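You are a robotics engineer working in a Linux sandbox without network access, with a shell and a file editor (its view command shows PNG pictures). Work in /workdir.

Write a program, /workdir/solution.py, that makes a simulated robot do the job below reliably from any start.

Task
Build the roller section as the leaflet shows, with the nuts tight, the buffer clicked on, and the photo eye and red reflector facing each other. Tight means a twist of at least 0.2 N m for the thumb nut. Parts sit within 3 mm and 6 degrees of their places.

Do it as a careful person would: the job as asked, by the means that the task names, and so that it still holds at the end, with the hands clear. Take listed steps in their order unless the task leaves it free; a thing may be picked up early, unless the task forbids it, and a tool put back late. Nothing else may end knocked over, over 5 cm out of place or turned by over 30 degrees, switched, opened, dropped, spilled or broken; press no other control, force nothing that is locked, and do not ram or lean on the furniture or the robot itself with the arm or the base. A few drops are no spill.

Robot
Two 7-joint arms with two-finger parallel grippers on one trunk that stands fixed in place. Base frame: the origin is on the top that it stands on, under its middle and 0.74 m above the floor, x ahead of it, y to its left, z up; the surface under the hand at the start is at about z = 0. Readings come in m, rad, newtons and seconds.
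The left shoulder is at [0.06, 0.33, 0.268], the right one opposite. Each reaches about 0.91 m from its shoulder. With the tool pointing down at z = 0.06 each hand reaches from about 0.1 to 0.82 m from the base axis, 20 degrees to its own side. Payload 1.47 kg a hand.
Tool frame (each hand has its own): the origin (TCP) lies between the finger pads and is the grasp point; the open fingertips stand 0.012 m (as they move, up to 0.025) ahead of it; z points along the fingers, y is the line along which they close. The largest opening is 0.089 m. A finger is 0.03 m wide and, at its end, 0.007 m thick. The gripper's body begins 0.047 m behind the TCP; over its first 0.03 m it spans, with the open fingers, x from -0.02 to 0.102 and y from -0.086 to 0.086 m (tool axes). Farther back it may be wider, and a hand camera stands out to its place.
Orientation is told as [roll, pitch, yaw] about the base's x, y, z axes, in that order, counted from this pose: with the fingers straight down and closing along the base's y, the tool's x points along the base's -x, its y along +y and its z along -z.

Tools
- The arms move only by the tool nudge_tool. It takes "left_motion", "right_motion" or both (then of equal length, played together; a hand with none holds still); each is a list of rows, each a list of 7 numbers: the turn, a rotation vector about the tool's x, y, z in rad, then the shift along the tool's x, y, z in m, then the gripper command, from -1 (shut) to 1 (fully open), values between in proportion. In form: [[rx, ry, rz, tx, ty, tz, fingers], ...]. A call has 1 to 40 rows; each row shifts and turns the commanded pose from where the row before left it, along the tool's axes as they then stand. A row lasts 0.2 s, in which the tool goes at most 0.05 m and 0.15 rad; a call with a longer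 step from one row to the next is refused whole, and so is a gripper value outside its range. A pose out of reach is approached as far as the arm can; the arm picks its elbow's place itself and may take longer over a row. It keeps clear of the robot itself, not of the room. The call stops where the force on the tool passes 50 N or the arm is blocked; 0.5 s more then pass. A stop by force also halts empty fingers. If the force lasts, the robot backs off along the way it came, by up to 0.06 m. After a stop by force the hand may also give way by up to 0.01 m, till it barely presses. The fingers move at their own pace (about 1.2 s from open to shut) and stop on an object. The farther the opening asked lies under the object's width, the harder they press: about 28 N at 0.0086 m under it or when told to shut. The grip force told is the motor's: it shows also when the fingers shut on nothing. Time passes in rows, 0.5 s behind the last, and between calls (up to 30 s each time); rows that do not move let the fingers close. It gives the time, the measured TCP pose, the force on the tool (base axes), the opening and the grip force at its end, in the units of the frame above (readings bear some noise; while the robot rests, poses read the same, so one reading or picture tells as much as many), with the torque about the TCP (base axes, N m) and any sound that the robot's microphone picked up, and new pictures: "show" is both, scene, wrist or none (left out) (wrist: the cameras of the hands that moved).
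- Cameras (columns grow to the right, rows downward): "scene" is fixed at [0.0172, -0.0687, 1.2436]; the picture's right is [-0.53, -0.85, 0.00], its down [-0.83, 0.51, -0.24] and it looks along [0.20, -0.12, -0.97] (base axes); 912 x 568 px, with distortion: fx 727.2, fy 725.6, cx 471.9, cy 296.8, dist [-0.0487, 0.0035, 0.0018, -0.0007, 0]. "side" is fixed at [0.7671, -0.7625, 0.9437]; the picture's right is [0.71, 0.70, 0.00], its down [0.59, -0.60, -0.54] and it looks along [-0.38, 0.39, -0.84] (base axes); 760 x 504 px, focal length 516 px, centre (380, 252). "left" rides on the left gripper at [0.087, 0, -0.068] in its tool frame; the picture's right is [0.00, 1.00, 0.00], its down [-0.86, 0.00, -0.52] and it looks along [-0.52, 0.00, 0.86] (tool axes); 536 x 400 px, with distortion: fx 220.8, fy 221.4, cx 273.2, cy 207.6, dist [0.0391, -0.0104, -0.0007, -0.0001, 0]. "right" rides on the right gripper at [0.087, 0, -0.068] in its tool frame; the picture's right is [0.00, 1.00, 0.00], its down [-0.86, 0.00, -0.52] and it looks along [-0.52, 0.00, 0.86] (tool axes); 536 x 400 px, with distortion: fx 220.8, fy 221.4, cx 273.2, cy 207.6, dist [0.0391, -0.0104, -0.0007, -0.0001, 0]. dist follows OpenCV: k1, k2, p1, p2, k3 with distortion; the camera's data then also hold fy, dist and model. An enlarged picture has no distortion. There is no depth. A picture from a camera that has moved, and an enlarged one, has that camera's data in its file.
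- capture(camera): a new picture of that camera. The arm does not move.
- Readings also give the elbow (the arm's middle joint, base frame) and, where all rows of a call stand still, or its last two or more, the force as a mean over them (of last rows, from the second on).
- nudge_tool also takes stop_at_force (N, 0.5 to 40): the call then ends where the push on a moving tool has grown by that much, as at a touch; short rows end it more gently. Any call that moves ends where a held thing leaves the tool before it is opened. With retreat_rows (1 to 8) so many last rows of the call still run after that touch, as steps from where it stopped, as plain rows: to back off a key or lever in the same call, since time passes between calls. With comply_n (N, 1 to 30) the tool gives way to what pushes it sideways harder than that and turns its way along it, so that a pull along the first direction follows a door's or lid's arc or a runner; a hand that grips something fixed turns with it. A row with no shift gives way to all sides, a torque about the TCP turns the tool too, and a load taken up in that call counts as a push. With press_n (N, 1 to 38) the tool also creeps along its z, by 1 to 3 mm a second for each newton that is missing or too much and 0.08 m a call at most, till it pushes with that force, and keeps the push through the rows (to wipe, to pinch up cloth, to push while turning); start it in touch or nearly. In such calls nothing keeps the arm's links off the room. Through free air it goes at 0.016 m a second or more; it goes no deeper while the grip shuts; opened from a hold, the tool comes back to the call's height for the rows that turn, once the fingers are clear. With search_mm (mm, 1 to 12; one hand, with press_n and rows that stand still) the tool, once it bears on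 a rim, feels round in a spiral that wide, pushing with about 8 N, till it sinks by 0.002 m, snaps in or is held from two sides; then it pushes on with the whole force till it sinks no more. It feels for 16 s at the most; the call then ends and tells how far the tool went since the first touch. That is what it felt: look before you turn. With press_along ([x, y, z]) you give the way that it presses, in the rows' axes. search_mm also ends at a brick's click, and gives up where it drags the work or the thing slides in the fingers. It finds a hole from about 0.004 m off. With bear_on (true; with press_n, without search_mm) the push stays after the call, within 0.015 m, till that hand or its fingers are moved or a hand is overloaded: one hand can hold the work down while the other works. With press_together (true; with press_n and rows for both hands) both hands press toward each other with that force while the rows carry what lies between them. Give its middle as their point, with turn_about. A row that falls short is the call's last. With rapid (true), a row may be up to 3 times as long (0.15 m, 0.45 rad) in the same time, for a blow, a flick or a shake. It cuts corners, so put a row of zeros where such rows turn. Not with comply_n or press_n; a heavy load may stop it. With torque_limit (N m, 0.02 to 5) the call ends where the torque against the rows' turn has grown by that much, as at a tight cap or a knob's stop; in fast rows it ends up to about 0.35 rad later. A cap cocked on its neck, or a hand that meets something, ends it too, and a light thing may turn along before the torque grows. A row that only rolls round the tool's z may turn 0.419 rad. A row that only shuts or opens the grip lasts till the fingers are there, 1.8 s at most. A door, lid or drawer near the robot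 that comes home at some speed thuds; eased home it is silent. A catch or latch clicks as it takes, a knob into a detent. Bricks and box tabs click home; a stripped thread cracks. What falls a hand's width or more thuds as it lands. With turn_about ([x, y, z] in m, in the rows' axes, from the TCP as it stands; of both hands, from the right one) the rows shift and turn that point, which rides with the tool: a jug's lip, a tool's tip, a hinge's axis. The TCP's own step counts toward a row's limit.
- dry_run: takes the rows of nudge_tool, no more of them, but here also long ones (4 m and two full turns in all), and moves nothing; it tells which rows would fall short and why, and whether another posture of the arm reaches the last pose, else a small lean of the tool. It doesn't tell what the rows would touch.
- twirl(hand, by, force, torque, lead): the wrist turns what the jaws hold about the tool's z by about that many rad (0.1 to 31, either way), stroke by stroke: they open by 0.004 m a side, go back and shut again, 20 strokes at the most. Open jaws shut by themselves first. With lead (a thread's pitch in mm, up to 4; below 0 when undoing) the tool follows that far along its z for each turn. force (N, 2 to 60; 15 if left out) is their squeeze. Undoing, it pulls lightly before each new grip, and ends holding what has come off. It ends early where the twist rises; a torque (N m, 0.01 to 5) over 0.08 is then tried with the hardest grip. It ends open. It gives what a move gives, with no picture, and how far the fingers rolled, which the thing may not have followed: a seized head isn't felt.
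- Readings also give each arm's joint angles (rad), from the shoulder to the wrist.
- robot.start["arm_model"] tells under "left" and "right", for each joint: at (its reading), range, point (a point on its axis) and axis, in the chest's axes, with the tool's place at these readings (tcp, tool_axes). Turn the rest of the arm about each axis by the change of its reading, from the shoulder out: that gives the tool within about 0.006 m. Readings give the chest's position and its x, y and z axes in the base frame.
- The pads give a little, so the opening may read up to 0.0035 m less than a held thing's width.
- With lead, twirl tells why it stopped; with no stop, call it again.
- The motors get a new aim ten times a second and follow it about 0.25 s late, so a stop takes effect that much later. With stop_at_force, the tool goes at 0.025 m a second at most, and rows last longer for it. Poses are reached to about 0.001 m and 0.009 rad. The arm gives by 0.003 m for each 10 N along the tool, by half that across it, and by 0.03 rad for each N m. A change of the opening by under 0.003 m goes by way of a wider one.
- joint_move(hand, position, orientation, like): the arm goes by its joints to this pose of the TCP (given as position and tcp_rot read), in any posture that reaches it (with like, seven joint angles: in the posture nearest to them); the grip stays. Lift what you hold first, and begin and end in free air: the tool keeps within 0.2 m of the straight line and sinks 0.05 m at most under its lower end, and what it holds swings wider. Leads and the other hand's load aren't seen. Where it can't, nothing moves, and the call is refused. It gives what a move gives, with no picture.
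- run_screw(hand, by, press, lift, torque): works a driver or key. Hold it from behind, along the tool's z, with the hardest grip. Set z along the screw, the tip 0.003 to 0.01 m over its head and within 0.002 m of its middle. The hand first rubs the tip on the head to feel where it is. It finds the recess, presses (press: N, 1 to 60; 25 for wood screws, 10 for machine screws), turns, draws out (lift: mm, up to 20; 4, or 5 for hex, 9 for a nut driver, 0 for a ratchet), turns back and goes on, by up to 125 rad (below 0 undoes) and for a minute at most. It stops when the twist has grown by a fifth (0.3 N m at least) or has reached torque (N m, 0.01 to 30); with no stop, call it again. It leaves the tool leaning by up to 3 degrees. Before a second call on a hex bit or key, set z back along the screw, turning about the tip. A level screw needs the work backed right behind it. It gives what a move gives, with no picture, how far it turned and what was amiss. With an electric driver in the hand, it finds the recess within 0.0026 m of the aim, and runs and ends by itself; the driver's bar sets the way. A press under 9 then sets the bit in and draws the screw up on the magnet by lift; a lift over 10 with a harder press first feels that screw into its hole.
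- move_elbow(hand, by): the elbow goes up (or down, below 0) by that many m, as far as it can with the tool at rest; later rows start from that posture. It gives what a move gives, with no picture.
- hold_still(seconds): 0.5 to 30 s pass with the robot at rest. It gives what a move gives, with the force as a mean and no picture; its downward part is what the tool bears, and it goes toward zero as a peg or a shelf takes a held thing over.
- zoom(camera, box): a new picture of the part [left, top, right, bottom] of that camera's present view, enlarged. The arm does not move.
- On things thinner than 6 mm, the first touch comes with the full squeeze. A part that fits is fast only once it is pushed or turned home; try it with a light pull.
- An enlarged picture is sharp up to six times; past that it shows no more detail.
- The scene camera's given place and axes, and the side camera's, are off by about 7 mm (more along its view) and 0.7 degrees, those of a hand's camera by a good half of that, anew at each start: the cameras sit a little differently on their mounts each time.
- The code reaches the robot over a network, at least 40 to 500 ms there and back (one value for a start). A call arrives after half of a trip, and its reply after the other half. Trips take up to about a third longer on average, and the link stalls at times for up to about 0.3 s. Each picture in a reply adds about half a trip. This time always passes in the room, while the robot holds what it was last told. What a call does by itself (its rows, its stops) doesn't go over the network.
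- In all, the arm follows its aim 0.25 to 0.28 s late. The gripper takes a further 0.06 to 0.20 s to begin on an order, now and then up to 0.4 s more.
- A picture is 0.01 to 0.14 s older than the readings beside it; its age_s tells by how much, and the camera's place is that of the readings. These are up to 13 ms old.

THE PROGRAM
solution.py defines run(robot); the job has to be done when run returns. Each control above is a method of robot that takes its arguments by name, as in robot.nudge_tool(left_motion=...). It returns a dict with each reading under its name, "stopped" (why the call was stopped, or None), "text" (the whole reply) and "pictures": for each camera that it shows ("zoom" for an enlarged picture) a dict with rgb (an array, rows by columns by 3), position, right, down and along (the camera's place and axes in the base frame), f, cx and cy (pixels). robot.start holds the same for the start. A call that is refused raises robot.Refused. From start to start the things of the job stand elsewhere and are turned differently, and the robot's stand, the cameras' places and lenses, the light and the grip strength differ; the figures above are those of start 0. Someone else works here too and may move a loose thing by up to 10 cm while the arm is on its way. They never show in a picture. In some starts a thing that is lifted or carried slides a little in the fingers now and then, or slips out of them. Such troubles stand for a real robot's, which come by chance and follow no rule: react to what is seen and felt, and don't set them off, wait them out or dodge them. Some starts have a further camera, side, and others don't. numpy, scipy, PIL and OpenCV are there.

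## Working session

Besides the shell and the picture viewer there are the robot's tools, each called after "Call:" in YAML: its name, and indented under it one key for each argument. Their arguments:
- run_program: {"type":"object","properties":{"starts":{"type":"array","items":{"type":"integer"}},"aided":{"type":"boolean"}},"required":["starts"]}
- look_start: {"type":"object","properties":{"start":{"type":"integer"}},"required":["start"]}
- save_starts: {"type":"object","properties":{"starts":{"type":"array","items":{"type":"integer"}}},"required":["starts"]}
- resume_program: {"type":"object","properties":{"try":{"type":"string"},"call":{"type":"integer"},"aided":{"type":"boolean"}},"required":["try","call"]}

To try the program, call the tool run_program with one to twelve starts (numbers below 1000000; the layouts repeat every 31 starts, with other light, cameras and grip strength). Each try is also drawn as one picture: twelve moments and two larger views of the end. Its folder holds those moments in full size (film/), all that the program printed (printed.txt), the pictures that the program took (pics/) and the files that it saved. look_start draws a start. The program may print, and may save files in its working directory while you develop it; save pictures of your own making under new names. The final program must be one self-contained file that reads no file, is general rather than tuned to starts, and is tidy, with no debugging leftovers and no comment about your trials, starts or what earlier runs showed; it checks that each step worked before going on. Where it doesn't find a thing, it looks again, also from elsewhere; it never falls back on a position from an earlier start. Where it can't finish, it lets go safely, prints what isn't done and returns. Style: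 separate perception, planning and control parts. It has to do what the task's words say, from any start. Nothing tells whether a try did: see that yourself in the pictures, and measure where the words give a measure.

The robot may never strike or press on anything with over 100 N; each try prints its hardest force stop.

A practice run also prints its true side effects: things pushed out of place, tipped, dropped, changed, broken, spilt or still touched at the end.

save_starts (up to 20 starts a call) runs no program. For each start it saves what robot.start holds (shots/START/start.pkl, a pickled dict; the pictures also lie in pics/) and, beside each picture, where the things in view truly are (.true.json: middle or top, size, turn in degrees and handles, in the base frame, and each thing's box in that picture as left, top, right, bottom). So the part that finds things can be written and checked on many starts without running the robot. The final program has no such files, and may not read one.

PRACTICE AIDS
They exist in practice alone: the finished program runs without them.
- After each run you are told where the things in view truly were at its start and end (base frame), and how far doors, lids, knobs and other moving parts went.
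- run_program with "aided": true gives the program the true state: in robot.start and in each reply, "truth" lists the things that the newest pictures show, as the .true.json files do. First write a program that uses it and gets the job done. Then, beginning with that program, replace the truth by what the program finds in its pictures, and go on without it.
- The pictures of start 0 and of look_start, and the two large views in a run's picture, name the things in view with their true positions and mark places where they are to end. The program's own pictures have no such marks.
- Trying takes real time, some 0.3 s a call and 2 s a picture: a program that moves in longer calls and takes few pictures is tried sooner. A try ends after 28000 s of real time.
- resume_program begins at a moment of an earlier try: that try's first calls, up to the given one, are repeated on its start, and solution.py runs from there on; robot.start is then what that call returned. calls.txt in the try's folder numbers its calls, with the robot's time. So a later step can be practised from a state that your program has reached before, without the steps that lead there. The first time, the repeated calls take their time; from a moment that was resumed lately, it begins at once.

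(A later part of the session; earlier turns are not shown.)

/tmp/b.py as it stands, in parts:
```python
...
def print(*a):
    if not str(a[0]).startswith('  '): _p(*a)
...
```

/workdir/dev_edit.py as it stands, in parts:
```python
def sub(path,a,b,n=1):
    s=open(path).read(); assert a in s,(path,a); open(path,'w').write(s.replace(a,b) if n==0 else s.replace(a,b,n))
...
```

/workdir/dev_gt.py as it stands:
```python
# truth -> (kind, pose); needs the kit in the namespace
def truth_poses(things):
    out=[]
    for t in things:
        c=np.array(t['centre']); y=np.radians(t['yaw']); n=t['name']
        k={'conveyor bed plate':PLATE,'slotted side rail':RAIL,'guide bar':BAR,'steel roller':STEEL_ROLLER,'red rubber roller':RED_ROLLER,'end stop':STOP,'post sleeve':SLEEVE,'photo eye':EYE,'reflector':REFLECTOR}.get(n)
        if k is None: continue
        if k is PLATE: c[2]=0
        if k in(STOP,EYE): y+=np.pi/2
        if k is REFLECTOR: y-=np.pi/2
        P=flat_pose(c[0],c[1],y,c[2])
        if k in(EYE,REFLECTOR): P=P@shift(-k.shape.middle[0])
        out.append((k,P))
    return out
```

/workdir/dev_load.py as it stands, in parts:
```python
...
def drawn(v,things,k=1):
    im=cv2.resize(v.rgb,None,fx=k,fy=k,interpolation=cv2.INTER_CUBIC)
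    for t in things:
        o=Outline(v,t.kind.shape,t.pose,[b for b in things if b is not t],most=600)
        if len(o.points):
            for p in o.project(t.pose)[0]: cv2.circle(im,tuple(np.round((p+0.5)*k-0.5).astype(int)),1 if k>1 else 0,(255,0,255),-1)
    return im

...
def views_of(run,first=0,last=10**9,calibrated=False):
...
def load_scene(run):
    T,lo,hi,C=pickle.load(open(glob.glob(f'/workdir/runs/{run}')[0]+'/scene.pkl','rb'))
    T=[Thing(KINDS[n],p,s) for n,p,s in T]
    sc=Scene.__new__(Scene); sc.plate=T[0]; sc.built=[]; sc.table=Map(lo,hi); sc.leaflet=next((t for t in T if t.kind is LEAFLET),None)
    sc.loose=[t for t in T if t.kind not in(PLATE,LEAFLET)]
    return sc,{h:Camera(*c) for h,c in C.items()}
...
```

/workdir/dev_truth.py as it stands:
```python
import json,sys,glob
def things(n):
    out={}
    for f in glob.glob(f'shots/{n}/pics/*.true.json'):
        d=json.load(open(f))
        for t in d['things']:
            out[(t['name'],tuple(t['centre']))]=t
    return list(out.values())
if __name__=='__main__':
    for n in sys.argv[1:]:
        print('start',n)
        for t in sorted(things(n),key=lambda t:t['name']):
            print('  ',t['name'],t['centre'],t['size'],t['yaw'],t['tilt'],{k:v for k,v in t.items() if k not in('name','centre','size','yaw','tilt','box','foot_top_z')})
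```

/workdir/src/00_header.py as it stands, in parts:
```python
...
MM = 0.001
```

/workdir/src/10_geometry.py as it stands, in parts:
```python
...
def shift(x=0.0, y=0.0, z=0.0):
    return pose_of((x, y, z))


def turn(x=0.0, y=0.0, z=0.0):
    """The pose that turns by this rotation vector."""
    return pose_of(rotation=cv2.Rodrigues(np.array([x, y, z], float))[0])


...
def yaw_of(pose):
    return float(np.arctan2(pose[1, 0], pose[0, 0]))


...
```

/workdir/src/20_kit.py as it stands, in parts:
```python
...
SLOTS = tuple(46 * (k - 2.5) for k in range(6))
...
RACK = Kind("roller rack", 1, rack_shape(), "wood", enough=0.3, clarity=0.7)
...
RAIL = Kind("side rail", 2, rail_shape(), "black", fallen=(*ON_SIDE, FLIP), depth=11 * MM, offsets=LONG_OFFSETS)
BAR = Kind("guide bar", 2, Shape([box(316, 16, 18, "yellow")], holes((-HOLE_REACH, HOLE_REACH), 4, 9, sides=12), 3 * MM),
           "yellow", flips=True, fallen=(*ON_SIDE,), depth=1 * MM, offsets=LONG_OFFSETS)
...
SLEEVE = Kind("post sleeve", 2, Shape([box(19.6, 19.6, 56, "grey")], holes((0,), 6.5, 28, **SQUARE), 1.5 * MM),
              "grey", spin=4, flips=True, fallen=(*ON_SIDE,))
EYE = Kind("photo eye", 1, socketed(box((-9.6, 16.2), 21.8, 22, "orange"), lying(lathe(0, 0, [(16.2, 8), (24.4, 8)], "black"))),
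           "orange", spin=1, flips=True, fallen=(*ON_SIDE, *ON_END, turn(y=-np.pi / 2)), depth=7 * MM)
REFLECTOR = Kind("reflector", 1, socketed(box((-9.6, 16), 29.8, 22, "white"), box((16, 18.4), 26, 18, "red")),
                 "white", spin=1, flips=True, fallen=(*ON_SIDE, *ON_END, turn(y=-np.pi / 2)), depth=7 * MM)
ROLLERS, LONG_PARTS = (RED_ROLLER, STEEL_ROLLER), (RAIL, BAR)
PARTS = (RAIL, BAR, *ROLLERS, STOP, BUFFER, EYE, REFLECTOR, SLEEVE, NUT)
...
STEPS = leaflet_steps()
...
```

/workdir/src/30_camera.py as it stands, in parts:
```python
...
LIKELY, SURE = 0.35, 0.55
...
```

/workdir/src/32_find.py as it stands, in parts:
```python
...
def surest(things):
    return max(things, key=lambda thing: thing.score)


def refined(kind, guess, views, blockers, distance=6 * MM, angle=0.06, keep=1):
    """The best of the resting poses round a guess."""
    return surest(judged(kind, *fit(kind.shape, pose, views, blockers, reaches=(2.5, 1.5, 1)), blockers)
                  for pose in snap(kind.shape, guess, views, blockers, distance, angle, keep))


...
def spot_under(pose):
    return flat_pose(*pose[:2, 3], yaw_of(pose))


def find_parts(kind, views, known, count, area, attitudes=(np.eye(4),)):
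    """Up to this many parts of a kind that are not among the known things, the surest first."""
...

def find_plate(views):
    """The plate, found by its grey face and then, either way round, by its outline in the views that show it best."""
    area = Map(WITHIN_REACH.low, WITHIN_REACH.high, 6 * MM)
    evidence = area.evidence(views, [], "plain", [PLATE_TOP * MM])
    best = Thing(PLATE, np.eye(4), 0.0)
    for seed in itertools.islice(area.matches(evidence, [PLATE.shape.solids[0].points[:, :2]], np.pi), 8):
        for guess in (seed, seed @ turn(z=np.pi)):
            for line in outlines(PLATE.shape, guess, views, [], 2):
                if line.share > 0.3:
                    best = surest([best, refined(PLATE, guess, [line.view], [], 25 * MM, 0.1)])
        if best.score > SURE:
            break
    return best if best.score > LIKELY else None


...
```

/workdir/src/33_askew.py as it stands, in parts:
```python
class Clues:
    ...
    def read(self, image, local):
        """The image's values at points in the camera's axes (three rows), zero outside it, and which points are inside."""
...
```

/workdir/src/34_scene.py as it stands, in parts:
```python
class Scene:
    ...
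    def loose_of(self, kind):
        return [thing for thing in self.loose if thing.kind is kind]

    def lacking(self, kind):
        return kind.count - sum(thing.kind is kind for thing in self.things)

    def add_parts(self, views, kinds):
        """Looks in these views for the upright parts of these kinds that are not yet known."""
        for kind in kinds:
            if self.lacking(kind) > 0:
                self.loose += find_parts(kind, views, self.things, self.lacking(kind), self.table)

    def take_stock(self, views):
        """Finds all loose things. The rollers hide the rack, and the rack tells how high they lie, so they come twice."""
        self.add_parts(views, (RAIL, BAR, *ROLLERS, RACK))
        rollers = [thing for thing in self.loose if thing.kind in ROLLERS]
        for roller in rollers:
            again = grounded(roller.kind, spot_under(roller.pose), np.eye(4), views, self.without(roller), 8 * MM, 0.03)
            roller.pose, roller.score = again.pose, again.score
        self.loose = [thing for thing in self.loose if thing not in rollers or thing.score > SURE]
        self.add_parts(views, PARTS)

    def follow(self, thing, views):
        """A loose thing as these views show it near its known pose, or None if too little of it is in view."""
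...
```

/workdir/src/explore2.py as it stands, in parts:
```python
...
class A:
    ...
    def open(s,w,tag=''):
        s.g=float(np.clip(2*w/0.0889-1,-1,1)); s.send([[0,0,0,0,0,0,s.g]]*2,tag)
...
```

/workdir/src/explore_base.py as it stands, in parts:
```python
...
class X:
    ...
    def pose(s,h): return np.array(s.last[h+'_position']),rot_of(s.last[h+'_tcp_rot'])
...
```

```bash
cd /workdir; sed -n 230,600p src/60_build.py
```

```text
        part = inverse(grasp.hold)
        grasp.hold = inverse(pose_of(part[:3, 3] + (across, 0.0, forward), (turn(y=pitch) @ part)[:3, :3]))
        grasp.sag += max(forward, 0.0)

    def is_fresh(self, *accesses):
        return not any(access.resembles(setback) for access in accesses for setback in self.tally.setbacks)

    def choose(self, step):
        """The best transfer that has not gone wrong before and that the robot confirms to be in reach."""
        transfers = Planner(self.scene, step, self.arm.hand).transfers()
        for transfer in itertools.islice((each for each in transfers if self.is_fresh(each.pick, each.put)), 120):
            pick, put, grasp = transfer.pick, transfer.put, transfer.grasp
            carrying = self.way(pick.hand, to_polar(pick.hand, pick.hover), put.hover, grasp.width, grasp, transfer.thing)
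            if carrying:
                self.use(pick.hand)
                going = self.way(pick.hand, self.arm.polar, pick.hover, pick.opening)
                if going and self.arm.reaches([*thinned(going), *pick.way_in(), pick.hover, *thinned(carrying), *put.way_in()]):
                    return transfer
        return None

    def close_in(self, transfer):
        """Brings the open hand near the part, looking on the way. Tells False if things have been moved. A part that
        is not confirmed from close by is looked for anew, and trusted if it is found as it was."""
        arm, thing, pick, planned = self.arm, transfer.thing, transfer.pick, transfer.thing.pose
        self.travel(pick.hover, pick.opening)
        high = arm.look()
        if not self.refresh([high]):
            return False
        if thing.kind is NUT and abs(planned[2, 2]) > 0.999:
            thing.pose = pose_of(thing.pose[:3, 3], planned[:3, :3])
        distance, angle = gap(planned, thing.pose)
        if distance > 4 * MM or angle > 0.1:
            return False
        self.enter(pick, thing.pose @ transfer.grasp.hold, NEAR)
        if self.scene.confirm(thing, high, arm.look(thing)) or any(map(thing.resembles, self.tally.doubts)):
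            return True
        self.tally.doubts.append(thing)
        self.forget(thing)
        raise Trouble(f"the {thing.kind.name} does not look as expected from close by")

    def grip(self, grasp, access, tool, tolerance=2.5 * MM):
        """Goes the last of the way to a tool pose and closes the fingers on the part there."""
        arm, name = self.arm, grasp.kind.name
        short = arm.approach(access.before(tool, NEARER), 6)
        if short < 5 * MM:
            arm.settle(access.before(tool, NEARER), np.clip((access.opening - grasp.width) / 6, 0.6 * MM, 1.2 * MM))
            short = arm.approach(tool, 6)
            if grasp.kind in ROLLERS and 3 * MM < short < 0.022:
                short = arm.approach(tool, 16)
        if short > 4 * MM:
            raise Trouble(f"the fingers met something above the {name}")
        arm.set_opening(0.0)
        if not -2.5 * MM - tolerance < arm.opening - grasp.width < tolerance:
            arm.set_opening(max(access.opening, arm.opening + 6 * MM))
            raise Trouble(f"the fingers did not close on the {name}")
        error = inverse(tool) @ arm.pose
        grasp.hold = grasp.hold @ shift(error[0, 3], 0.0, error[2, 3]) @ turn(y=rotation_vector(error)[1])

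    def pick(self, transfer):
        thing = transfer.thing
        try:
            self.grip(transfer.grasp, transfer.pick, thing.pose @ transfer.grasp.hold, (5 if thing.askew else 2.5) * MM)
        except Trouble:
            self.forget(thing)
            raise
        self.scene.loose.remove(thing)
        self.arm.load = transfer.grasp
        self.withdraw()

    def hand_over(self, transfer):
        """Holds the part out for the other hand, which takes it by two other faces."""
        giver, (grasp, take) = self.arm, transfer.taking
        self.travel(transfer.put.tool)
        self.check_load()
        tool = giver.held[0].pose @ grasp.hold
        self.arm = taker = self.arms[take.hand]
        self.travel(take.hover, take.opening)
        if not giver.holding:
            raise Trouble(f"the {grasp.kind.name} has slipped out of the fingers")
        self.enter(take, tool, NEAR)
        self.grip(grasp, take, tool)
        taker.load, taker.inside = grasp, None
        self.arm, giver.inside = giver, transfer.put
        self.let_go()
        self.use(taker.hand)

    def set_down(self, put, target, sure=False):
        """Lays the held part on the table, which levels a long one that has turned between the pads. Unless it is sure
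        to lie as planned, it is then looked at anew."""
        arm, kind = self.arm, self.arm.load.kind
        self.travel(put.hover)
        arm.inside, lowest = put, put.before(put.tool, -6 * MM)
        short = arm.approach(put.before(put.tool, NEAR), 10)
        short = arm.approach(lowest, 4) if short < 5 * MM else short + NEAR
        if short > 0.011 and arm.holding and kind in (*LONG_PARTS, *ROLLERS):
            short, sure = arm.approach(lowest, 10), False
        if short > 0.03 and arm.holding:
            raise Trouble(f"the {kind.name} met something on its way down")
        thing = Thing(kind, plainest(kind, target))
        self.scene.loose.append(thing)
        if not sure or short > 0.011:
            self.forget(thing)
        self.let_go()

    def build_in(self, step, transfer):
        """Brings the held part into its place and lets go of it. Where it doesn't go in, the aim is varied a little."""
        arm, put = self.arm, transfer.put
        place = inverse(self.scene.plate.pose) @ transfer.target
        self.travel(put.hover)
        for trial, (along, across, yaw) in enumerate(AIMS):
            self.check_load()
            if gap(arm.load.hold, arm.load.planned)[1] > (0.12 if trial and step.kind in LONG_PARTS else 0.3):
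                raise Trouble(f"the {step.kind.name} has turned in the fingers")
            self.watch_plate()
            target = self.scene.plate.pose @ place
            goal = target @ flat_pose(along * MM, across * MM, yaw) @ arm.load.hold
            self.enter(put, goal, step.entry + 6 * MM)
            arm.settle(put.before(goal, step.entry + 6 * MM))
            if self.seat(step, target, patient=trial >= 2) or not arm.holding:
                if step.kind in (SLEEVE, EYE, REFLECTOR) and gap(arm.pose, goal)[1] > 0.03:
                    arm.approach(pose_of(arm.pose[:3, 3], goal[:3, :3]), 10)
                self.scene.built.append(step)
                self.let_go()
                return
            self.withdraw()
            if self.stop_seems_inverted:
                break
        raise Trouble(f"the {step.kind.name} does not go into its place")

    @property
    def stop_seems_inverted(self):
        """The end stop looks the same either way up, but the buffer clicks only onto its top."""
        return self.tally.silences >= 4 and self.turn_overs < 4

    def seat(self, step, target, patient):
        """Lowers the held part, feeling for the way in where it catches. Tells whether it got to its place; a nut only
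        goes as far as the start of the thread. A long part that stands on a stud's tip is felt in only if patient."""
        arm, kind, grasp = self.arm, step.kind, self.arm.load
        height = (target @ grasp.hold)[2, 3] + THREAD_LENGTH * (kind is NUT)
        self.link.sounds, slack = "", 1.7 * MM - grasp.sag * (kind is NUT)
        for _ in range(3):
            arm.lower(height - 3 * MM - grasp.sag, 8)
            if kind is BUFFER and "snap" not in self.link.sounds and arm.holding:
                arm.press(28, rows=8)
            elif step.entry > 0.02 and slack < arm.pose[2, 3] - height < 0.01 and arm.holding:
                print("  firmer", kind.name, round((arm.pose[2, 3] - height) / MM, 1))
                arm.lower(height - 3 * MM - grasp.sag, 15)
            above = arm.pose[2, 3] - height
            if kind in LONG_PARTS and above > step.entry - 5 * MM and not patient:
                return False
            if above > slack and arm.holding and "snap" not in self.link.sounds:
                slack = (4.2 if arm.feel_in((3 if kind is NUT else 4) * MM) else 1.7) * MM
            ends = kind.shape.corners[[kind.shape.corners[:, 0].argmin(), kind.shape.corners[:, 0].argmax()]] * (kind is not NUT)
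            aside = np.linalg.norm((moved(arm.held[0].pose, ends) - moved(target, ends))[:, :2], axis=1).max()
            print("  seat", kind.name, round(above / MM, 1), round((arm.pose[2, 3] - height) / MM, 1), "aside", round(aside / MM, 1), np.round((inverse(arm.pose) @ (arm.held[0].pose - target))[:2, 3] / MM, 1), self.link.sounds)
            if kind is BUFFER and "snap" in self.link.sounds:
                return True
            if not arm.holding or aside > 6.5 * MM:
                return False
            if kind is BUFFER and above < slack:
                self.tally.silences += 1
                return False
            if kind is not BUFFER and arm.pose[2, 3] - height < slack:
                return True
        return False

    def verify(self, step):
        """Looks whether a part that felt seated is at its place. If it isn't seen there, it is looked for elsewhere."""
        scene = self.scene
        place = scene.plate.pose @ step.place
        if scene.shows_built(step, [self.arm.look(Thing(step.kind, place))]):
            return
        views = self.views_of(place[:3, 3], 0.24, (-1.2, 1.2))
        scene.built.remove(step)
        scene.refresh_plate(views, [Thing(step.kind, place)])
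        if not scene.shows_built(step, views):
            known = len(scene.loose_of(step.kind))
            self.missing.append((step.kind, place[:3, 3]))
            self.find_missing()
            parts = scene.loose_of(step.kind)
            there = [thing for thing in parts if scene.is_at(step, thing.pose)]
            if len(parts) > known and not there:
                raise Trouble(f"the {step.kind.name} is not in its place")
            scene.loose = [thing for thing in scene.loose if thing not in there]
        scene.built.append(step)

    def tighten(self, step):
        """Runs a nut down its stud till it is tight."""
        grasp, ways = Planner(self.scene, step, self.arm.hand).twirlings()
        for way in sorted(ways, key=lambda way: not self.is_fresh(way)):
            self.use(way.hand)
            going = self.way(way.hand, self.arm.polar, way.hover, way.opening)
            if going and self.arm.reaches([*thinned(going), *way.way_in()]):
                break
        else:
            raise Impossible("no way was found to turn the thumb nut")
        self.tally.setbacks.append(way)
        before = self.scene.plate.pose
        self.travel(way.hover, way.opening)
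        self.watch_plate()
        goal = self.scene.plate.pose @ inverse(before) @ way.tool
        self.enter(way, goal, NEARER + 0.01)
        self.grip(grasp, way, goal)
        doubted, whole = self.tally.turned > 0, 2 * np.pi * THREAD_LENGTH / THREAD_PITCH
        for _ in range(6):
            angle, stopped = self.arm.twirl(NUT_TORQUE, THREAD_PITCH)
            self.tally.turned += max(angle, 0.1)
            print("  twirl", angle, stopped, round((self.arm.pose[2, 3] - goal[2, 3]) / MM, 1))
            if "rose to the torque" in stopped and (doubted or self.tally.turned > 0.6 * whole):
                self.withdraw()
                return
            if stopped or self.arm.pose[2, 3] < goal[2, 3] - THREAD_LENGTH - 3 * MM:
                break
        raise Trouble("the thumb nut did not get tight")

    def note_losses(self):
        """Notes if a part has left the fingers. It will lie a little way back from where the hand came to a stop."""
        for arm in self.arms.values():
            if arm.load and not arm.holding:
                back = (self.transfer.thing.pose - arm.pose)[:3, 3] * (1, 1, 0)
                self.missing.append((arm.load.kind, arm.pose[:3, 3] + unit(back) * min(0.1, np.linalg.norm(back))))
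                arm.load = None
                arm.set_opening(0.008)

    def recover(self, step):
        """Gets the hands up and empty, and one of them out of the way."""
        arm, idle = self.arm, self.arms[other(self.arm.hand)]
        self.note_losses()
        if arm.inside:
            hover = arm.inside.hover
            if not arm.load:
                arm.set_opening(max(arm.inside.opening, arm.opening))
            with contextlib.suppress(Trouble):
                self.withdraw()
            self.note_losses()
            arm.inside = None
            arm.move(hover)
        if idle.load:
            self.use(idle.hand)
        elif OUTWARD[idle.hand] * idle.polar[1] < np.radians(PARKED[1] - 20):
            self.arm = idle
            self.use(arm.hand)
        if self.arm.load:
            self.set_down(*self.choose_spot(step))

    def choose_spot(self, step):
        """The way to a spot for the held part, if possible one from which a hand can go on with it."""
        arm, planner = self.arm, Planner(self.scene, step, self.arm.hand)
        grasp = replace(arm.load, hold=arm.load.planned)
        for going_on in (True, False):
            for put, target in itertools.islice(planner.set_downs(arm.hand, grasp, going_on=going_on), 12):
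                carrying = self.way(arm.hand, arm.polar, put.hover, arm.opening, arm.load)
                if carrying and self.is_fresh(put) and arm.reaches([*thinned(carrying), *put.way_in()]):
                    self.tally.setbacks.append(put)
                    return put, target
        raise Impossible(f"there is no room to lay the {arm.load.kind.name} down")

    def advance(self, step):
        """Takes the step's part one transfer further. After that, the oldest setback gets another chance."""
        self.find_missing()
        if not self.scene.loose_of(step.kind):
            self.seek(step.kind, None)
        parts = self.scene.loose_of(step.kind)
        if not parts:
            raise Impossible(f"no {step.kind.name} was found")
        transfer = self.choose(step)
        if transfer is None:
            self.start_afresh(parts)
        self.transfer = transfer
        self.tally.setbacks.append(transfer.pick)
        if not self.close_in(transfer):
            self.tally.setbacks.pop()
            return
        self.pick(transfer)
        self.tally.setbacks[-1] = transfer.put
        if transfer.final:
            self.build_in(step, transfer)
        elif transfer.taking:
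            self.hand_over(transfer)
        else:
            self.set_down(transfer.put, transfer.target, sure=not transfer.thing.askew and transfer.put.tool[2, 2] < -0.99)
        self.tally.setbacks = self.tally.setbacks[1:-1]

    def start_afresh(self, parts):
        """With no way left, those that went wrong get another chance, and else the parts are looked at anew."""
        if not self.tally.setbacks:
            self.tally.dead_ends += 1
            if self.tally.dead_ends > 2:
                raise Impossible(f"no hand can get at the {parts[0].kind.name}")
            for thing in parts:
                self.forget(thing)
        self.tally.setbacks = []
        raise Trouble(f"no way was found to bring the {parts[0].kind.name} to its place")

    def take_back(self):
        """Counts the end stop as a loose part again, and one that is upside down."""
        step = self.done.pop()
        print(f"{step.name}: the buffer does not click onto it, so it is turned over")
        self.scene.built.remove(step)
        self.scene.loose.append(Thing(step.kind, self.scene.plate.pose @ step.place, inverted=True))
        self.turn_overs += 1

    def carry_out(self, step):
        """Works at a step till it is done, or till the one before it has to be done again."""
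        self.tally = Tally()
        for _ in range(ATTEMPTS):
            try:
                self.recover(step)
                if self.stop_seems_inverted:
                    self.take_back()
                    return
                if step not in self.scene.built:
                    self.advance(step)
                if step in self.scene.built:
                    self.verify(step)
                    if step.kind is NUT:
                        self.tighten(step)
                    self.done.append(step)
                    print(f"{step.name}: done")
                    return
            except Trouble as trouble:
                print(f"{step.name}: {trouble}")
                if any(arm.load and not arm.holding for arm in self.arms.values()):
                    self.tally.setbacks = self.tally.setbacks[:-1]
        raise Impossible(f"{step.name} could not be built in")

    def build(self):
        self.get_bearings()
        while len(self.done) < len(STEPS):
            self.carry_out(STEPS[len(self.done)])

    def finish(self):
        """Lays down whatever is still held, on what is under it if there is no better way, and takes the hand clear."""
        if self.scene and len(self.done) < len(STEPS):
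            with contextlib.suppress(Impossible, Trouble):
                self.recover(STEPS[len(self.done)])
        try:
            arm = self.arm
            if arm.holding:
                arm.inside = arm.inside or Access(arm.hand, arm.pose, arm.pose, UP, arm.opening + 10 * MM, 0.0)
                arm.lower(0.0, 4)
                self.let_go()
            self.swing(*PARKED)
        except Trouble as trouble:
            print("The hand could not be put away:", trouble)


def thinned(poses):
    return poses[::-max(3, len(poses) // 12 + 1)][::-1]


def run(robot):
    builder = Builder(robot)
    try:
        builder.build()
    except Exception as reason:
        print(f"Giving up: {reason}. Not done:", ", ".join(step.name for step in STEPS[len(builder.done):]))
    builder.finish()
```

```bash
cd /workdir; cat dev_load.py; cat /tmp/r2.py; ls runs | tail -10; cat src/dev_tail.py; nproc; free -g
```

```text
import glob,pickle,time,sys
for f in sorted(glob.glob('/workdir/src/[0-9]*.py')): exec(compile(open(f).read(),f,'exec'))
exec(open('/workdir/dev_gt.py').read())
from dev_util import sheet
import dev_truth
np.set_printoptions(precision=2,suppress=True,linewidth=200)
def tool_of(r,h): return pose_of(r[h+'_position'],Rotation.from_euler('xyz',r[h+'_tcp_rot']).as_matrix())@FINGERS_DOWN
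def load_views(run):
    cams={h:Camera() for h in HANDS}; V=[]
    for h,r,p,t in pickle.load(open(f'/workdir/runs/{run}/log.pkl','rb')):
        V.append(View(p,cams[h],tool_of(r,h),r[h+'_opening'])); V[-1].hand=h; V[-1].tag=t
    return cams,V
def drawn(v,things,k=1):
    im=cv2.resize(v.rgb,None,fx=k,fy=k,interpolation=cv2.INTER_CUBIC)
    for t in things:
        o=Outline(v,t.kind.shape,t.pose,[b for b in things if b is not t],most=600)
        if len(o.points):
            for p in o.project(t.pose)[0]: cv2.circle(im,tuple(np.round((p+0.5)*k-0.5).astype(int)),1 if k>1 else 0,(255,0,255),-1)
    return im

def symmetries(k): return [f@s for f in ([np.eye(4),FLIP] if k.flips else [np.eye(4)]) for s in spins(k.spin)]
def err(t,G):
    c=[(gap(t.pose@s,g)[0]+0.01*gap(t.pose@s,g)[1],gap(t.pose@s,g)) for k,g in G if k is t.kind for s in symmetries(t.kind)]
    return '' if not c else '%.1f/%.0f'%(min(c)[1][0]*1000,np.degrees(min(c)[1][1]))
from PIL import Image
import os,json
def load_log(run):
    run=glob.glob(f'/workdir/runs/{run}')[0]
    log=pickle.load(open(run+'/log.pkl','rb')); pics=sorted(glob.glob(run+'/pics/*_zoom.png'),key=lambda f:int(os.path.basename(f).split('_')[0])); k=0
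    for e in log:
        if e[0]=='zoom': e[2]['pictures']['zoom']['file']=pics[k]; k+=1
    return log
def picture(e):
    p=dict(e[2]['pictures']['zoom']); p['rgb']=np.array(Image.open(p['file']).convert('RGB')); return p
def views_of(run,first=0,last=10**9,calibrated=False):
    log=load_log(run); cams={h:Camera() for h in HANDS}; V=[]
    if calibrated:
        for h,c in load_scene(run)[1].items(): cams[h]=c
    for i,e in enumerate(log):
        if 'left_position' in e[2]: r=e[2]
        if e[0]=='zoom' and first<=i<=last:
            h=e[1]['camera']; v=View(picture(e),cams[h],tool_of(r,h),r[h+'_opening']); v.hand=h; v.n=i; v.truth=e[2].get('truth'); V.append(v)
    return cams,V
KINDS={k.name:k for k in (*PARTS,RACK,PLATE,LEAFLET)}
def load_scene(run):
    T,lo,hi,C=pickle.load(open(glob.glob(f'/workdir/runs/{run}')[0]+'/scene.pkl','rb'))
    T=[Thing(KINDS[n],p,s) for n,p,s in T]
    sc=Scene.__new__(Scene); sc.plate=T[0]; sc.built=[]; sc.table=Map(lo,hi); sc.leaflet=next((t for t in T if t.kind is LEAFLET),None)
    sc.loose=[t for t in T if t.kind not in(PLATE,LEAFLET)]
    return sc,{h:Camera(*c) for h,c in C.items()}
class Diverged(BaseException): pass
class Replay:
    """Plays a log back to the program."""
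    class Refused(Exception): pass
    def __init__(s,run,until=10**9):
        s.log=load_log(run); s.i=0; s.until=until; s.start=dict(s.log[0][2])
        for p in s.start['pictures'].values(): p['rgb']=np.zeros((400,536,3),np.uint8)
    def __getattr__(s,name):
        def call(**kw):
            s.i+=1
            if s.i>=min(len(s.log),s.until) or s.log[s.i][0]!=name: raise Diverged(s.i,name)
            e=s.log[s.i]
            return dict(e[2],pictures={'zoom':picture(e)}) if name=='zoom' else e[2]
        return call
from dev_load import *
for run in sys.argv[1:]:
    sc,_=load_scene(run); cams,V=views_of(run,0,45,True)
    others=[t for t in sc.things if t.kind is not RACK]
    ev=sc.table.evidence(V,others,'wood',[0.007,0.014]); tinted=[s.points for s in RACK.shape.solids]
    seed=next(sc.table.matches(ev,[p[:,:2] for p in tinted],np.pi))
    on=[t for t in sc.loose if t.kind in ROLLERS and t.pose[2,3]>0.019]
    print(run,len(on),'known',[(np.round(t.pose[:2,3]*1000),round(t.score,2)) for t in sc.loose if t.kind is RACK],'seed',seed[:2,3]*1000,round(np.degrees(yaw_of(seed)),1))
    for d,a,k in ((10*MM,0.12,1),(10*MM,0.12,4),(6*MM,0.05,2)):
        t=refined(RACK,seed,V,others,d,a,k); print('   ',d,a,k,t.pose[:2,3]*1000,round(np.degrees(yaw_of(t.pose)),1),round(t.score,2))
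    pose,lines=fit(RACK.shape,t.pose,V,others,reaches=(1,)); print('    shares',[round(l.share,2) for l in lines],[round(l.support(pose),2) for l in lines],'colour',round(colour_support(RACK.shape,pose,[l.view for l in lines],others),2), 'roller offs',[np.round(moved(inverse(t.pose),r.pose[:3,3])[:2]*1000).tolist() for r in on])
021_start37
021_start38
022_start41
022_start43
022_start46
022_start48
022_start53
022_start54
022_start60
022_start62


# ---- development recorder
import os, pickle, resource, time, traceback
DEV = dict(MODE)


class Recorder:
    def __init__(self, robot):
        self._robot, self.start, self.Refused = robot, robot.start, robot.Refused
        self.log = [("start", {}, self._slim(robot.start))]
        self.t = 0.0

    @staticmethod
    def _slim(reply):
        return {k: ({c: {a: b for a, b in p.items() if a != "rgb"} for c, p in v.items()} if k == "pictures" else v) for k, v in reply.items()}

    def __getattr__(self, name):
        def call(**kw):
            if len(self.log) == DEV.get("cap", 1100):
                self.log.append(("cap", {}, {}))
                raise Impossible("call cap")
            reply = getattr(self._robot, name)(**kw)
            self.log.append((name, kw, self._slim(reply)))
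            self.t = reply.get("t", self.t)
            if len(self.log) % 25 == 0:
                self.save()
            return reply
        return call

    def save(self):
        pickle.dump(self.log, open("log.pkl", "wb"))


_run, _print = run, print


def run(robot):
    global print, STEPS
    cv2.setNumThreads(1)
    rec = Recorder(robot)
    notes = open("notes.txt", "w", buffering=1)

    def print(*a):
        text = " ".join(map(str, a))
        notes.write(f"[{len(rec.log) - 1} t={rec.t:.0f} cpu={time.process_time():.0f}] {text}\n")
        if not text.startswith(" ") and not text.endswith(": done"):
            _print(f"[{len(rec.log) - 1}]", text[:200])
    rng = np.random.default_rng(int(abs(sum(robot.start["left_joint angles"]) + sum(robot.start["right_joint angles"])) * 1e4) + DEV.get("seed", 0))
    print(" env", {k: v for k, v in os.environ.items() if "THREAD" in k})
    if "groups" in DEV:
        DEV["steps"] = DEV["groups"][rng.integers(len(DEV["groups"]))]
        print("steps", DEV["steps"])
    if "steps" in DEV:
        STEPS = [STEPS[i] for i in DEV["steps"]]
    if DEV.get("quick"):
        Builder.tighten = lambda self, step: None
    pick, tried = Builder.pick, []

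    def pick_and_drop(self, transfer):
        pick(self, transfer)
        arm, kind, step = self.arm, transfer.thing.kind, STEPS[len(self.done)]
        print(" picked", kind.name, arm.hand, "final" if transfer.final else "handover" if transfer.taking else "detour", "cost", round(transfer.cost, 1),
              "lean", round(np.degrees(np.arccos(min(1, -transfer.pick.tool[2, 2])))), "at", np.round(transfer.thing.pose[:3, 3], 3), "width", round(arm.opening / MM, 1))
        if tried.count(step) >= DEV.get("repeat", {}).get(kind.name, 1) or not transfer.final or not (DEV.get("tumble") or DEV.get("drop")):
            return
        tried.append(step)
        luck = rng.random()
        if kind.name not in DEV.get("kinds", [kind.name]):
            return
        if luck < DEV.get("tumble", 0) and kind not in (*LONG_PARTS, *ROLLERS):
            put, target = self.choose_spot(step)
            for _ in range(60):
                angle = np.radians(rng.uniform(70, 120)) * rng.choice([-1, 1])
                lean = turn(y=angle)
                tool = put.hover @ lean
                tool[2, 3] = rng.uniform(0.09, 0.17)
                poses = strain(arm.hand, tool) < 3 and min(Room(self.scene.things).round_hand(tool, 0.06)) > 0.012 and self.way(arm.hand, arm.polar, tool, 0.06, arm.load)
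                if poses and arm.reaches(thinned(poses)):
                    break
            else:
                return
            arm.move(*poses)
        elif luck < DEV.get("tumble", 0) + DEV.get("drop", 0):
            poses = self.way(arm.hand, arm.polar, transfer.put.hover, arm.opening, arm.load)
            arm.move(*poses[:1 + int(len(poses) * rng.random() ** 0.6)])
        else:
            return
        print("TEST DROP", kind.name, np.round(arm.pose[:3, 3], 3), np.round(arm.held[0].pose[2, :3], 2))
        arm.set_opening(arm.opening + 0.025)
        arm._play(arm._still(3))
        arm.set_opening(0.0)
        raise Trouble("test drop")
    Builder.pick = pick_and_drop
    advance, flipped = Builder.advance, []

    def flip_first(self, step):
        if step.kind is NUT and not flipped and DEV.get("flipnut"):
            flipped.append(1)
            options, room = [], Room(self.scene.things)
            for thing, hand, spin in itertools.product(self.scene.loose_of(NUT), HANDS, spins(2)):
                lean = turn(x=-OUTWARD[hand] * np.pi / 2)
                for grasp in plain_grasps(thing, 5 * MM):
                    way = picking(room, hand, grasp, thing.pose)
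                    put = in_the_air(hand, shift(0.4, 0, 0.24) @ lean @ spin @ FINGERS_DOWN, 0.046)
                    target = put.tool @ inverse(grasp.hold)
                    taking = min(((g, in_the_air(other(hand), target @ g.hold, 0.04)) for g in giving_grasps(Thing(NUT, lean @ pose_of(rotation=target[:3, :3])))), key=lambda e: e[1].cost)
                    if way:
                        options.append(Transfer(thing, grasp, way, put, target, False, taking))
            self.transfer = transfer = min(options, key=lambda t: t.cost)
            self.use(transfer.pick.hand)
            self.close_in(transfer)
            self.pick(transfer)
            self.hand_over(transfer)
            self.set_down(*self.choose_spot(step))
            print("TEST FLIP done")
        if step.kind is STOP and 2 not in flipped and DEV.get("flipstop"):
            flipped.append(2)
            self.scene.loose_of(STOP)[0].inverted = True
        advance(self, step)
    Builder.advance = flip_first
    init = Builder.__init__

    def keep(self, r):
        init(self, r); rec.builder = self
    Builder.__init__ = keep
    bearings = Builder.get_bearings

    def noted(self):
        bearings(self)
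        pickle.dump(([(t.kind.name, t.pose, t.score) for t in self.scene.things], self.scene.table.low, self.scene.table.high,
                     {h: (a.camera.mount, a.camera.skew, a.camera.table_colour) for h, a in self.arms.items()}), open("scene.pkl", "wb"))
        print("stock lacking:", [k.name for k in (*PARTS, RACK) if self.scene.lacking(k) > 0], "weak:", [(t.kind.name, round(t.score, 2)) for t in self.scene.things if t.score < 0.5])
    Builder.get_bearings = noted
    build = Builder.build

    def traced(self):
        try:
            build(self)
        except (Impossible, Trouble):
            raise
        except Exception:
            print("CRASH", traceback.format_exc()[-190:]); notes.write(traceback.format_exc())
            raise
    Builder.build = traced
    try:
        _run(rec)
    except Exception:
        _print(traceback.format_exc()[-900:])
    print("end; done", len(rec.builder.done), "t", round(rec.t), "cpu", round(time.process_time()), "MB", resource.getrusage(0).ru_maxrss // 1024)
    rec.save()
2
               total        used        free      shared  buff/cache   available
Mem:               3           0           3           0           0           3
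Swap:              0           0           0
```

```bash
cd /workdir; cat runs/022_start43/notes.txt | grep -v "^\[[0-9]* t=[0-9]* cpu=[0-9]*\]   " | cut -c1-170 | tail -45; cat dev_show.py; ./py /tmp/r2.py 022_start53 022_start41 022_start43 022_start46 022_start48 022_start54 022_start60 022_start62
```

```text
[229 t=415 cpu=28]  picked steel roller left final cost 2.9 lean 0 at [0.454 0.295 0.016] width 31.5
[241 t=432 cpu=28] steel roller in slot 5: done
[251 t=451 cpu=30] red roller in slot 6: the right arm did not get where it should (stopped in row 2 (left hand): the arm was blocked (arm near the other arm); the comman
[268 t=468 cpu=31]  picked red roller right detour cost 2.8 lean 15 at [0.097 0.19  0.016] width 31.7
[294 t=522 cpu=34]  picked red roller right final cost 2.7 lean 0 at [ 0.502 -0.519  0.016] width 4.5
[295 t=523 cpu=34] red roller in slot 6: the red roller has slipped out of the fingers
[317 t=562 cpu=38]  picked red roller right final cost 2.8 lean 0 at [ 0.499 -0.524  0.016] width 31.5
[325 t=573 cpu=38] red roller in slot 6: done
[334 t=589 cpu=39]  picked guide bar right final cost 1.7 lean 0 at [ 0.294 -0.629  0.009] width 15.7
[342 t=602 cpu=40] guide bar 1: done
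[351 t=618 cpu=41]  picked guide bar right detour cost 2.1 lean 30 at [ 0.102 -0.514  0.009] width 16.1
[377 t=674 cpu=47]  picked guide bar right final cost 1.7 lean 0 at [ 0.381 -0.54   0.009] width 16.1
[387 t=688 cpu=47] guide bar 2: done
[396 t=702 cpu=48]  picked thumb nut right final cost 0.1 lean 0 at [ 0.488 -0.002  0.008] width 24.8
[415 t=886 cpu=50] thumb nut 1: done
[425 t=902 cpu=51]  picked thumb nut right final cost 0.1 lean 0 at [ 0.257 -0.048  0.008] width 24.6
[448 t=1107 cpu=53] thumb nut 2: done
[459 t=1132 cpu=53]  picked thumb nut left final cost 0.3 lean 0 at [ 0.265 -0.274  0.008] width 24.8
[479 t=1313 cpu=55] thumb nut 3: done
[488 t=1326 cpu=56]  picked thumb nut left final cost 2.0 lean 0 at [ 0.26  -0.193  0.008] width 24.6
[508 t=1507 cpu=57] thumb nut 4: done
[517 t=1520 cpu=58]  picked end stop left final cost 0.2 lean 0 at [0.35  0.245 0.031] width 13.9
[526 t=1532 cpu=58] end stop: done
[535 t=1546 cpu=59]  picked buffer left final cost 0.2 lean 0 at [0.22  0.005 0.01 ] width 24.5
[545 t=1559 cpu=60] buffer: done
[554 t=1572 cpu=61]  picked post sleeve left final cost 0.9 lean 0 at [ 0.247 -0.147  0.028] width 20.1
[565 t=1590 cpu=62] post sleeve 1: done
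[571 t=1607 cpu=63] a reflector is no longer where it was
[590 t=1654 cpu=77] a reflector is no longer where it was
[609 t=1701 cpu=89] a reflector is no longer where it was
[628 t=1746 cpu=101] a reflector is no longer where it was
[647 t=1791 cpu=112] a reflector is no longer where it was
[666 t=1838 cpu=125] a reflector is no longer where it was
[685 t=1884 cpu=136] a reflector is no longer where it was
[704 t=1931 cpu=150] a reflector is no longer where it was
[730 t=1988 cpu=162]  picked post sleeve right detour cost 1.7 lean 28 at [ 0.118 -0.188  0.028] width 19.9
[731 t=1990 cpu=162] post sleeve 2: the post sleeve has slipped out of the fingers
[753 t=2033 cpu=170]  picked post sleeve right final cost 1.2 lean 0 at [ 0.227 -0.152  0.028] width 19.8
[762 t=2047 cpu=170] post sleeve 2: done
[771 t=2061 cpu=171]  picked photo eye right final cost 2.1 lean 0 at [ 0.139 -0.064  0.011] width 34.1
[780 t=2074 cpu=172] photo eye: done
[792 t=2096 cpu=173]  picked reflector right detour cost 1.5 lean 28 at [ 0.221 -0.363  0.011] width 29.9
[818 t=2157 cpu=186]  picked reflector right final cost 0.0 lean 0 at [ 0.299 -0.54   0.011] width 29.7
[828 t=2178 cpu=186] reflector: done
[829 t=2184 cpu=187] end; done 20 t 2184 cpu 187 MB 727
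import sys
exec(open('/workdir/dev_load.py').read())
# usage: RUN n,n,... [cols] [truth name] ; n may be n@x:y:size for a crop
run=sys.argv[1]; log=load_log(run); ims=[]; ns=[]
for a in sys.argv[2].split(','):
    n=int(a.split('@')[0])
    while log[n][0]!='zoom': n+=1
    im=picture(log[n])['rgb']
    if '@' in a:
        x,y,s=map(int,a.split('@')[1].split(':')); im=cv2.resize(im[max(0,y-s*3//8):y+s*3//8,max(0,x-s//2):x+s//2],(536,396),interpolation=cv2.INTER_CUBIC)
    ims.append(im); ns.append(n)
sheet(ims,int(sys.argv[3]) if len(sys.argv)>3 else 3,'/tmp/s.png',[str(n) for n in ns])
if len(sys.argv)>4:
    for n in ns:
        print(n,[(t['centre'],t.get('yaw'),t.get('tilt')) for t in log[n][2].get('truth') or [] if sys.argv[4] in t.get('name')])
022_start53 6 known [] seed [347. 106.] 170.0
    0.01 0.12 1 [345.72 113.26] 163.0 0.16
    0.01 0.12 4 [342.79 107.64] 165.3 0.23
    0.006 0.05 2 [347.11 105.73] 172.0 0.49
    shares [np.float64(0.44), np.float64(0.27), np.float64(0.37)] [0.29, 0.28, 0.42] colour 0.87 roller offs [[-24.0, 0.0], [-70.0, 1.0], [116.0, -0.0], [-116.0, 1.0], [70.0, -0.0], [23.0, -0.0]]
022_start41 4 known [(array([344., 197.]), 0.58)] seed [344. 196.] 170.0
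    0.01 0.12 1 [341.03 197.73] 170.1 0.54
    0.01 0.12 4 [344.19 197.31] 170.1 0.62
    0.006 0.05 2 [344.21 197.1 ] 170.3 0.62
    shares [np.float64(0.62), np.float64(0.47), np.float64(0.44)] [0.36, 0.52, 0.44] colour 0.93 roller offs [[-69.0, -0.0], [23.0, 0.0], [117.0, 0.0], [70.0, -0.0]]
022_start43 4 known [(array([373., 121.]), 0.59)] seed [374. 121.] 3.3
    0.01 0.12 1 [373.83 121.18] 1.4 0.62
    0.01 0.12 4 [373.83 121.18] 1.4 0.62
    0.006 0.05 2 [373.82 121.07] 1.6 0.63
    shares [np.float64(0.56), np.float64(0.55), np.float64(0.37)] [0.42, 0.47, 0.39] colour 0.93 roller offs [[24.0, -0.0], [-117.0, 0.0], [-70.0, 0.0], [-23.0, 0.0]]
022_start46 4 known [(array([374.,  97.]), 0.6)] seed [374.  97.] 3.3
    0.01 0.12 1 [374.65  97.22] 4.2 0.58
    0.01 0.12 4 [374.65  97.22] 4.2 0.58
    0.006 0.05 2 [373.69  97.59] 3.9 0.6
    shares [np.float64(0.68), np.float64(0.53), np.float64(0.51)] [0.41, 0.44, 0.4] colour 0.94 roller offs [[70.0, 0.0], [117.0, -1.0], [-22.0, -0.0], [-69.0, -0.0]]
022_start48 6 known [(array([387., 207.]), 0.42)] seed [389. 203.] 3.3
    0.01 0.12 1 [387.12 205.43] 5.3 0.55
    0.01 0.12 4 [387.12 205.43] 5.3 0.55
    0.006 0.05 2 [387.22 205.38] 5.3 0.54
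    shares [np.float64(0.34), np.float64(0.25), np.float64(0.28)] [0.39, 0.34, 0.41] colour 0.85 roller offs [[71.0, -0.0], [25.0, -1.0], [-21.0, -0.0], [-68.0, 0.0], [119.0, -0.0], [-115.0, 0.0]]
022_start54 4 known [(array([407., 112.]), 0.59)] seed [410. 112.] 3.3
    0.01 0.12 1 [409.11 112.15] 4.4 0.68
    0.01 0.12 4 [409.11 112.15] 4.4 0.68
    0.006 0.05 2 [409.15 112.14] 4.7 0.7
    shares [np.float64(0.53), np.float64(0.5), np.float64(0.42)] [0.5, 0.51, 0.44] colour 0.95 roller offs [[71.0, -0.0], [118.0, -0.0], [-68.0, 0.0], [-115.0, 0.0]]
022_start60 5 known [(array([443., 109.]), 0.52)] seed [443. 109.] 170.0
    0.01 0.12 1 [442.94 108.67] 169.5 0.51
    0.01 0.12 4 [442.94 108.67] 169.5 0.51
    0.006 0.05 2 [442.99 108.75] 169.6 0.53
    shares [np.float64(0.54), np.float64(0.47), np.float64(0.26)] [0.42, 0.31, 0.36] colour 0.92 roller offs [[-24.0, 0.0], [-70.0, 1.0], [70.0, 0.0], [117.0, 1.0], [23.0, 1.0]]
022_start62 4 known [(array([359., 100.]), 0.6)] seed [359. 100.] 0.0
    0.01 0.12 1 [359.2  100.25] 0.3 0.63
    0.01 0.12 4 [359.2  100.25] 0.3 0.63
    0.006 0.05 2 [359.2  100.25] 0.3 0.63
    shares [np.float64(0.56), np.float64(0.52), np.float64(0.45)] [0.35, 0.55, 0.39] colour 0.94 roller offs [[26.0, -0.0], [-115.0, -0.0], [-68.0, 0.0], [117.0, -1.0]]
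```

```bash
cd /workdir; cat dev_edit.py; cat > /tmp/e1.py <<'E'
exec(open('/workdir/dev_edit.py').read())
sub('/workdir/src/32_find.py', '''def find_plate(views):''', '''def find_rack(views, known, area):
    """The rack, as a list. It is found by its colour or, as the rollers hide most of it, under those that lie raised."""
    found = find_parts(RACK, views, known, 1, area)
    raised = [thing for thing in known if thing.kind in ROLLERS and thing.pose[2, 3] > 0.019 and thing.score > SURE]
    if len(raised) > 1 and not (found and found[0].score > SURE):
        across = spot_under(surest(raised).pose) @ turn(z=np.pi / 2)
        found += [refined(RACK, across @ shift(slot * MM), views, known, 5 * MM, 0.03) for slot in SLOTS]
    return [surest(found)] if found else []


def find_plate(views):''')
sub('/workdir/src/34_scene.py', '''        self.add_parts(views, (RAIL, BAR, *ROLLERS, RACK))
''', '''        self.add_parts(views, (RAIL, BAR, *ROLLERS))
        self.loose += find_rack(views, self.things, self.table)
''')
E
python3 /tmp/e1.py
cat > /tmp/r3.py <<'E'
from dev_load import *
for run in sys.argv[1:]:
    sc,_=load_scene(run); cams,V=views_of(run,0,45,True)
    old=[t for t in sc.loose if t.kind is RACK]
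    sc.loose=[]; t0=time.time()
    sc.take_stock(V)
    print(run,'old',[(np.round(t.pose[:2,3]*1000),round(np.degrees(yaw_of(t.pose)),1),round(t.score,2)) for t in old],'new',[(np.round(t.pose[:2,3]*1000),round(np.degrees(yaw_of(t.pose)),1),round(t.score,2)) for t in sc.loose if t.kind is RACK], [k.name for k in PARTS if sc.lacking(k)], round(time.time()-t0,1))
E
./py /tmp/r3.py 022_start53 022_start41 022_start43 022_start46 022_start48 022_start54 022_start60 022_start62
```

```text
def sub(path,a,b,n=1):
    s=open(path).read(); assert a in s,(path,a); open(path,'w').write(s.replace(a,b) if n==0 else s.replace(a,b,n))
def cut(path,start,end,new):
    s=open(path).read(); a=s.index(start); b=len(s) if end is None else s.index(end,a); open(path,'w').write(s[:a]+new+s[b:])
022_start53 old [] new [(array([345., 106.]), np.float64(171.9), 0.5)] [] 6.2
022_start41 old [(array([344., 197.]), np.float64(170.3), 0.58)] new [(array([341., 198.]), np.float64(170.1), 0.56)] [] 6.0
022_start43 old [(array([373., 121.]), np.float64(1.8), 0.59)] new [(array([374., 121.]), np.float64(1.5), 0.63)] [] 7.4
022_start46 old [(array([374.,  97.]), np.float64(4.2), 0.6)] new [(array([374.,  97.]), np.float64(4.2), 0.61)] [] 5.7
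022_start48 old [(array([387., 207.]), np.float64(4.5), 0.42)] new [(array([389., 206.]), np.float64(-175.0), 0.5)] [] 6.4
022_start54 old [(array([407., 112.]), np.float64(4.4), 0.59)] new [(array([409., 112.]), np.float64(4.4), 0.68)] [] 6.6
022_start60 old [(array([443., 109.]), np.float64(170.1), 0.52)] new [(array([443., 109.]), np.float64(169.8), 0.54)] [] 7.8
022_start62 old [(array([359., 100.]), np.float64(0.3), 0.6)] new [(array([359., 100.]), np.float64(0.3), 0.61)] [] 5.8
```

```bash
cd /workdir; cat > /tmp/r4.py <<'E'
from dev_load import *
run='022_start43'
sc,_=load_scene(run); cams,V=views_of(run,560,592,True)
print([(v.n,v.hand) for v in V])
refl=[t for t in sc.loose if t.kind is REFLECTOR][0]
print(refl.pose, refl.score)
sc.built=list(STEPS[:17]); 
sl=sorted(sc.loose_of(SLEEVE),key=lambda t:t.pose[0,3])[0]
sc.loose=[t for t in sc.loose if t.kind in (RACK,EYE,REFLECTOR)]+[sl]
ims=[]
for v in V:
    now=sc.follow(refl,[v])
    print(v.n, now and (round(now.score,2), now.pose[:3,3]*1000), np.round(v.eye,2))
    if v.n in (571,590,570,589,572,573): ims.append(drawn(v,sc.things,2))
cv2.imwrite('/tmp/s.png',ims[0][...,::-1])
E
./py /tmp/r4.py
```

```text
[(565, 'left'), (571, 'right'), (573, 'right'), (575, 'right'), (577, 'right'), (579, 'right'), (581, 'right'), (583, 'right'), (590, 'right'), (592, 'right')]
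[[ 0.63  0.78 -0.    0.22]
 [-0.78  0.63 -0.   -0.36]
 [ 0.    0.    1.    0.01]
 [ 0.    0.    0.    1.  ]] 0.6354539537641178
565 None [ 0.42 -0.2   0.24]
571 (0.17, array([ 220.93, -364.19,   11.  ])) [ 0.15 -0.02  0.19]
573 (0.74, array([ 221.1 , -363.61,   11.  ])) [ 0.33 -0.3   0.43]
575 (0.75, array([ 220.61, -363.69,   11.  ])) [ 0.41 -0.4   0.43]
577 (0.81, array([ 221.1 , -363.77,   11.  ])) [ 0.31 -0.47  0.43]
579 (0.78, array([ 220.76, -362.91,   11.  ])) [ 0.32 -0.47  0.24]
581 None [ 0.41 -0.4   0.24]
583 (0.83, array([ 220.03, -363.81,   11.  ])) [ 0.35 -0.3   0.24]
590 (0.17, array([ 220.98, -365.03,   11.  ])) [ 0.15 -0.03  0.19]
592 (0.76, array([ 220.79, -363.52,   11.  ])) [ 0.34 -0.3   0.43]
```

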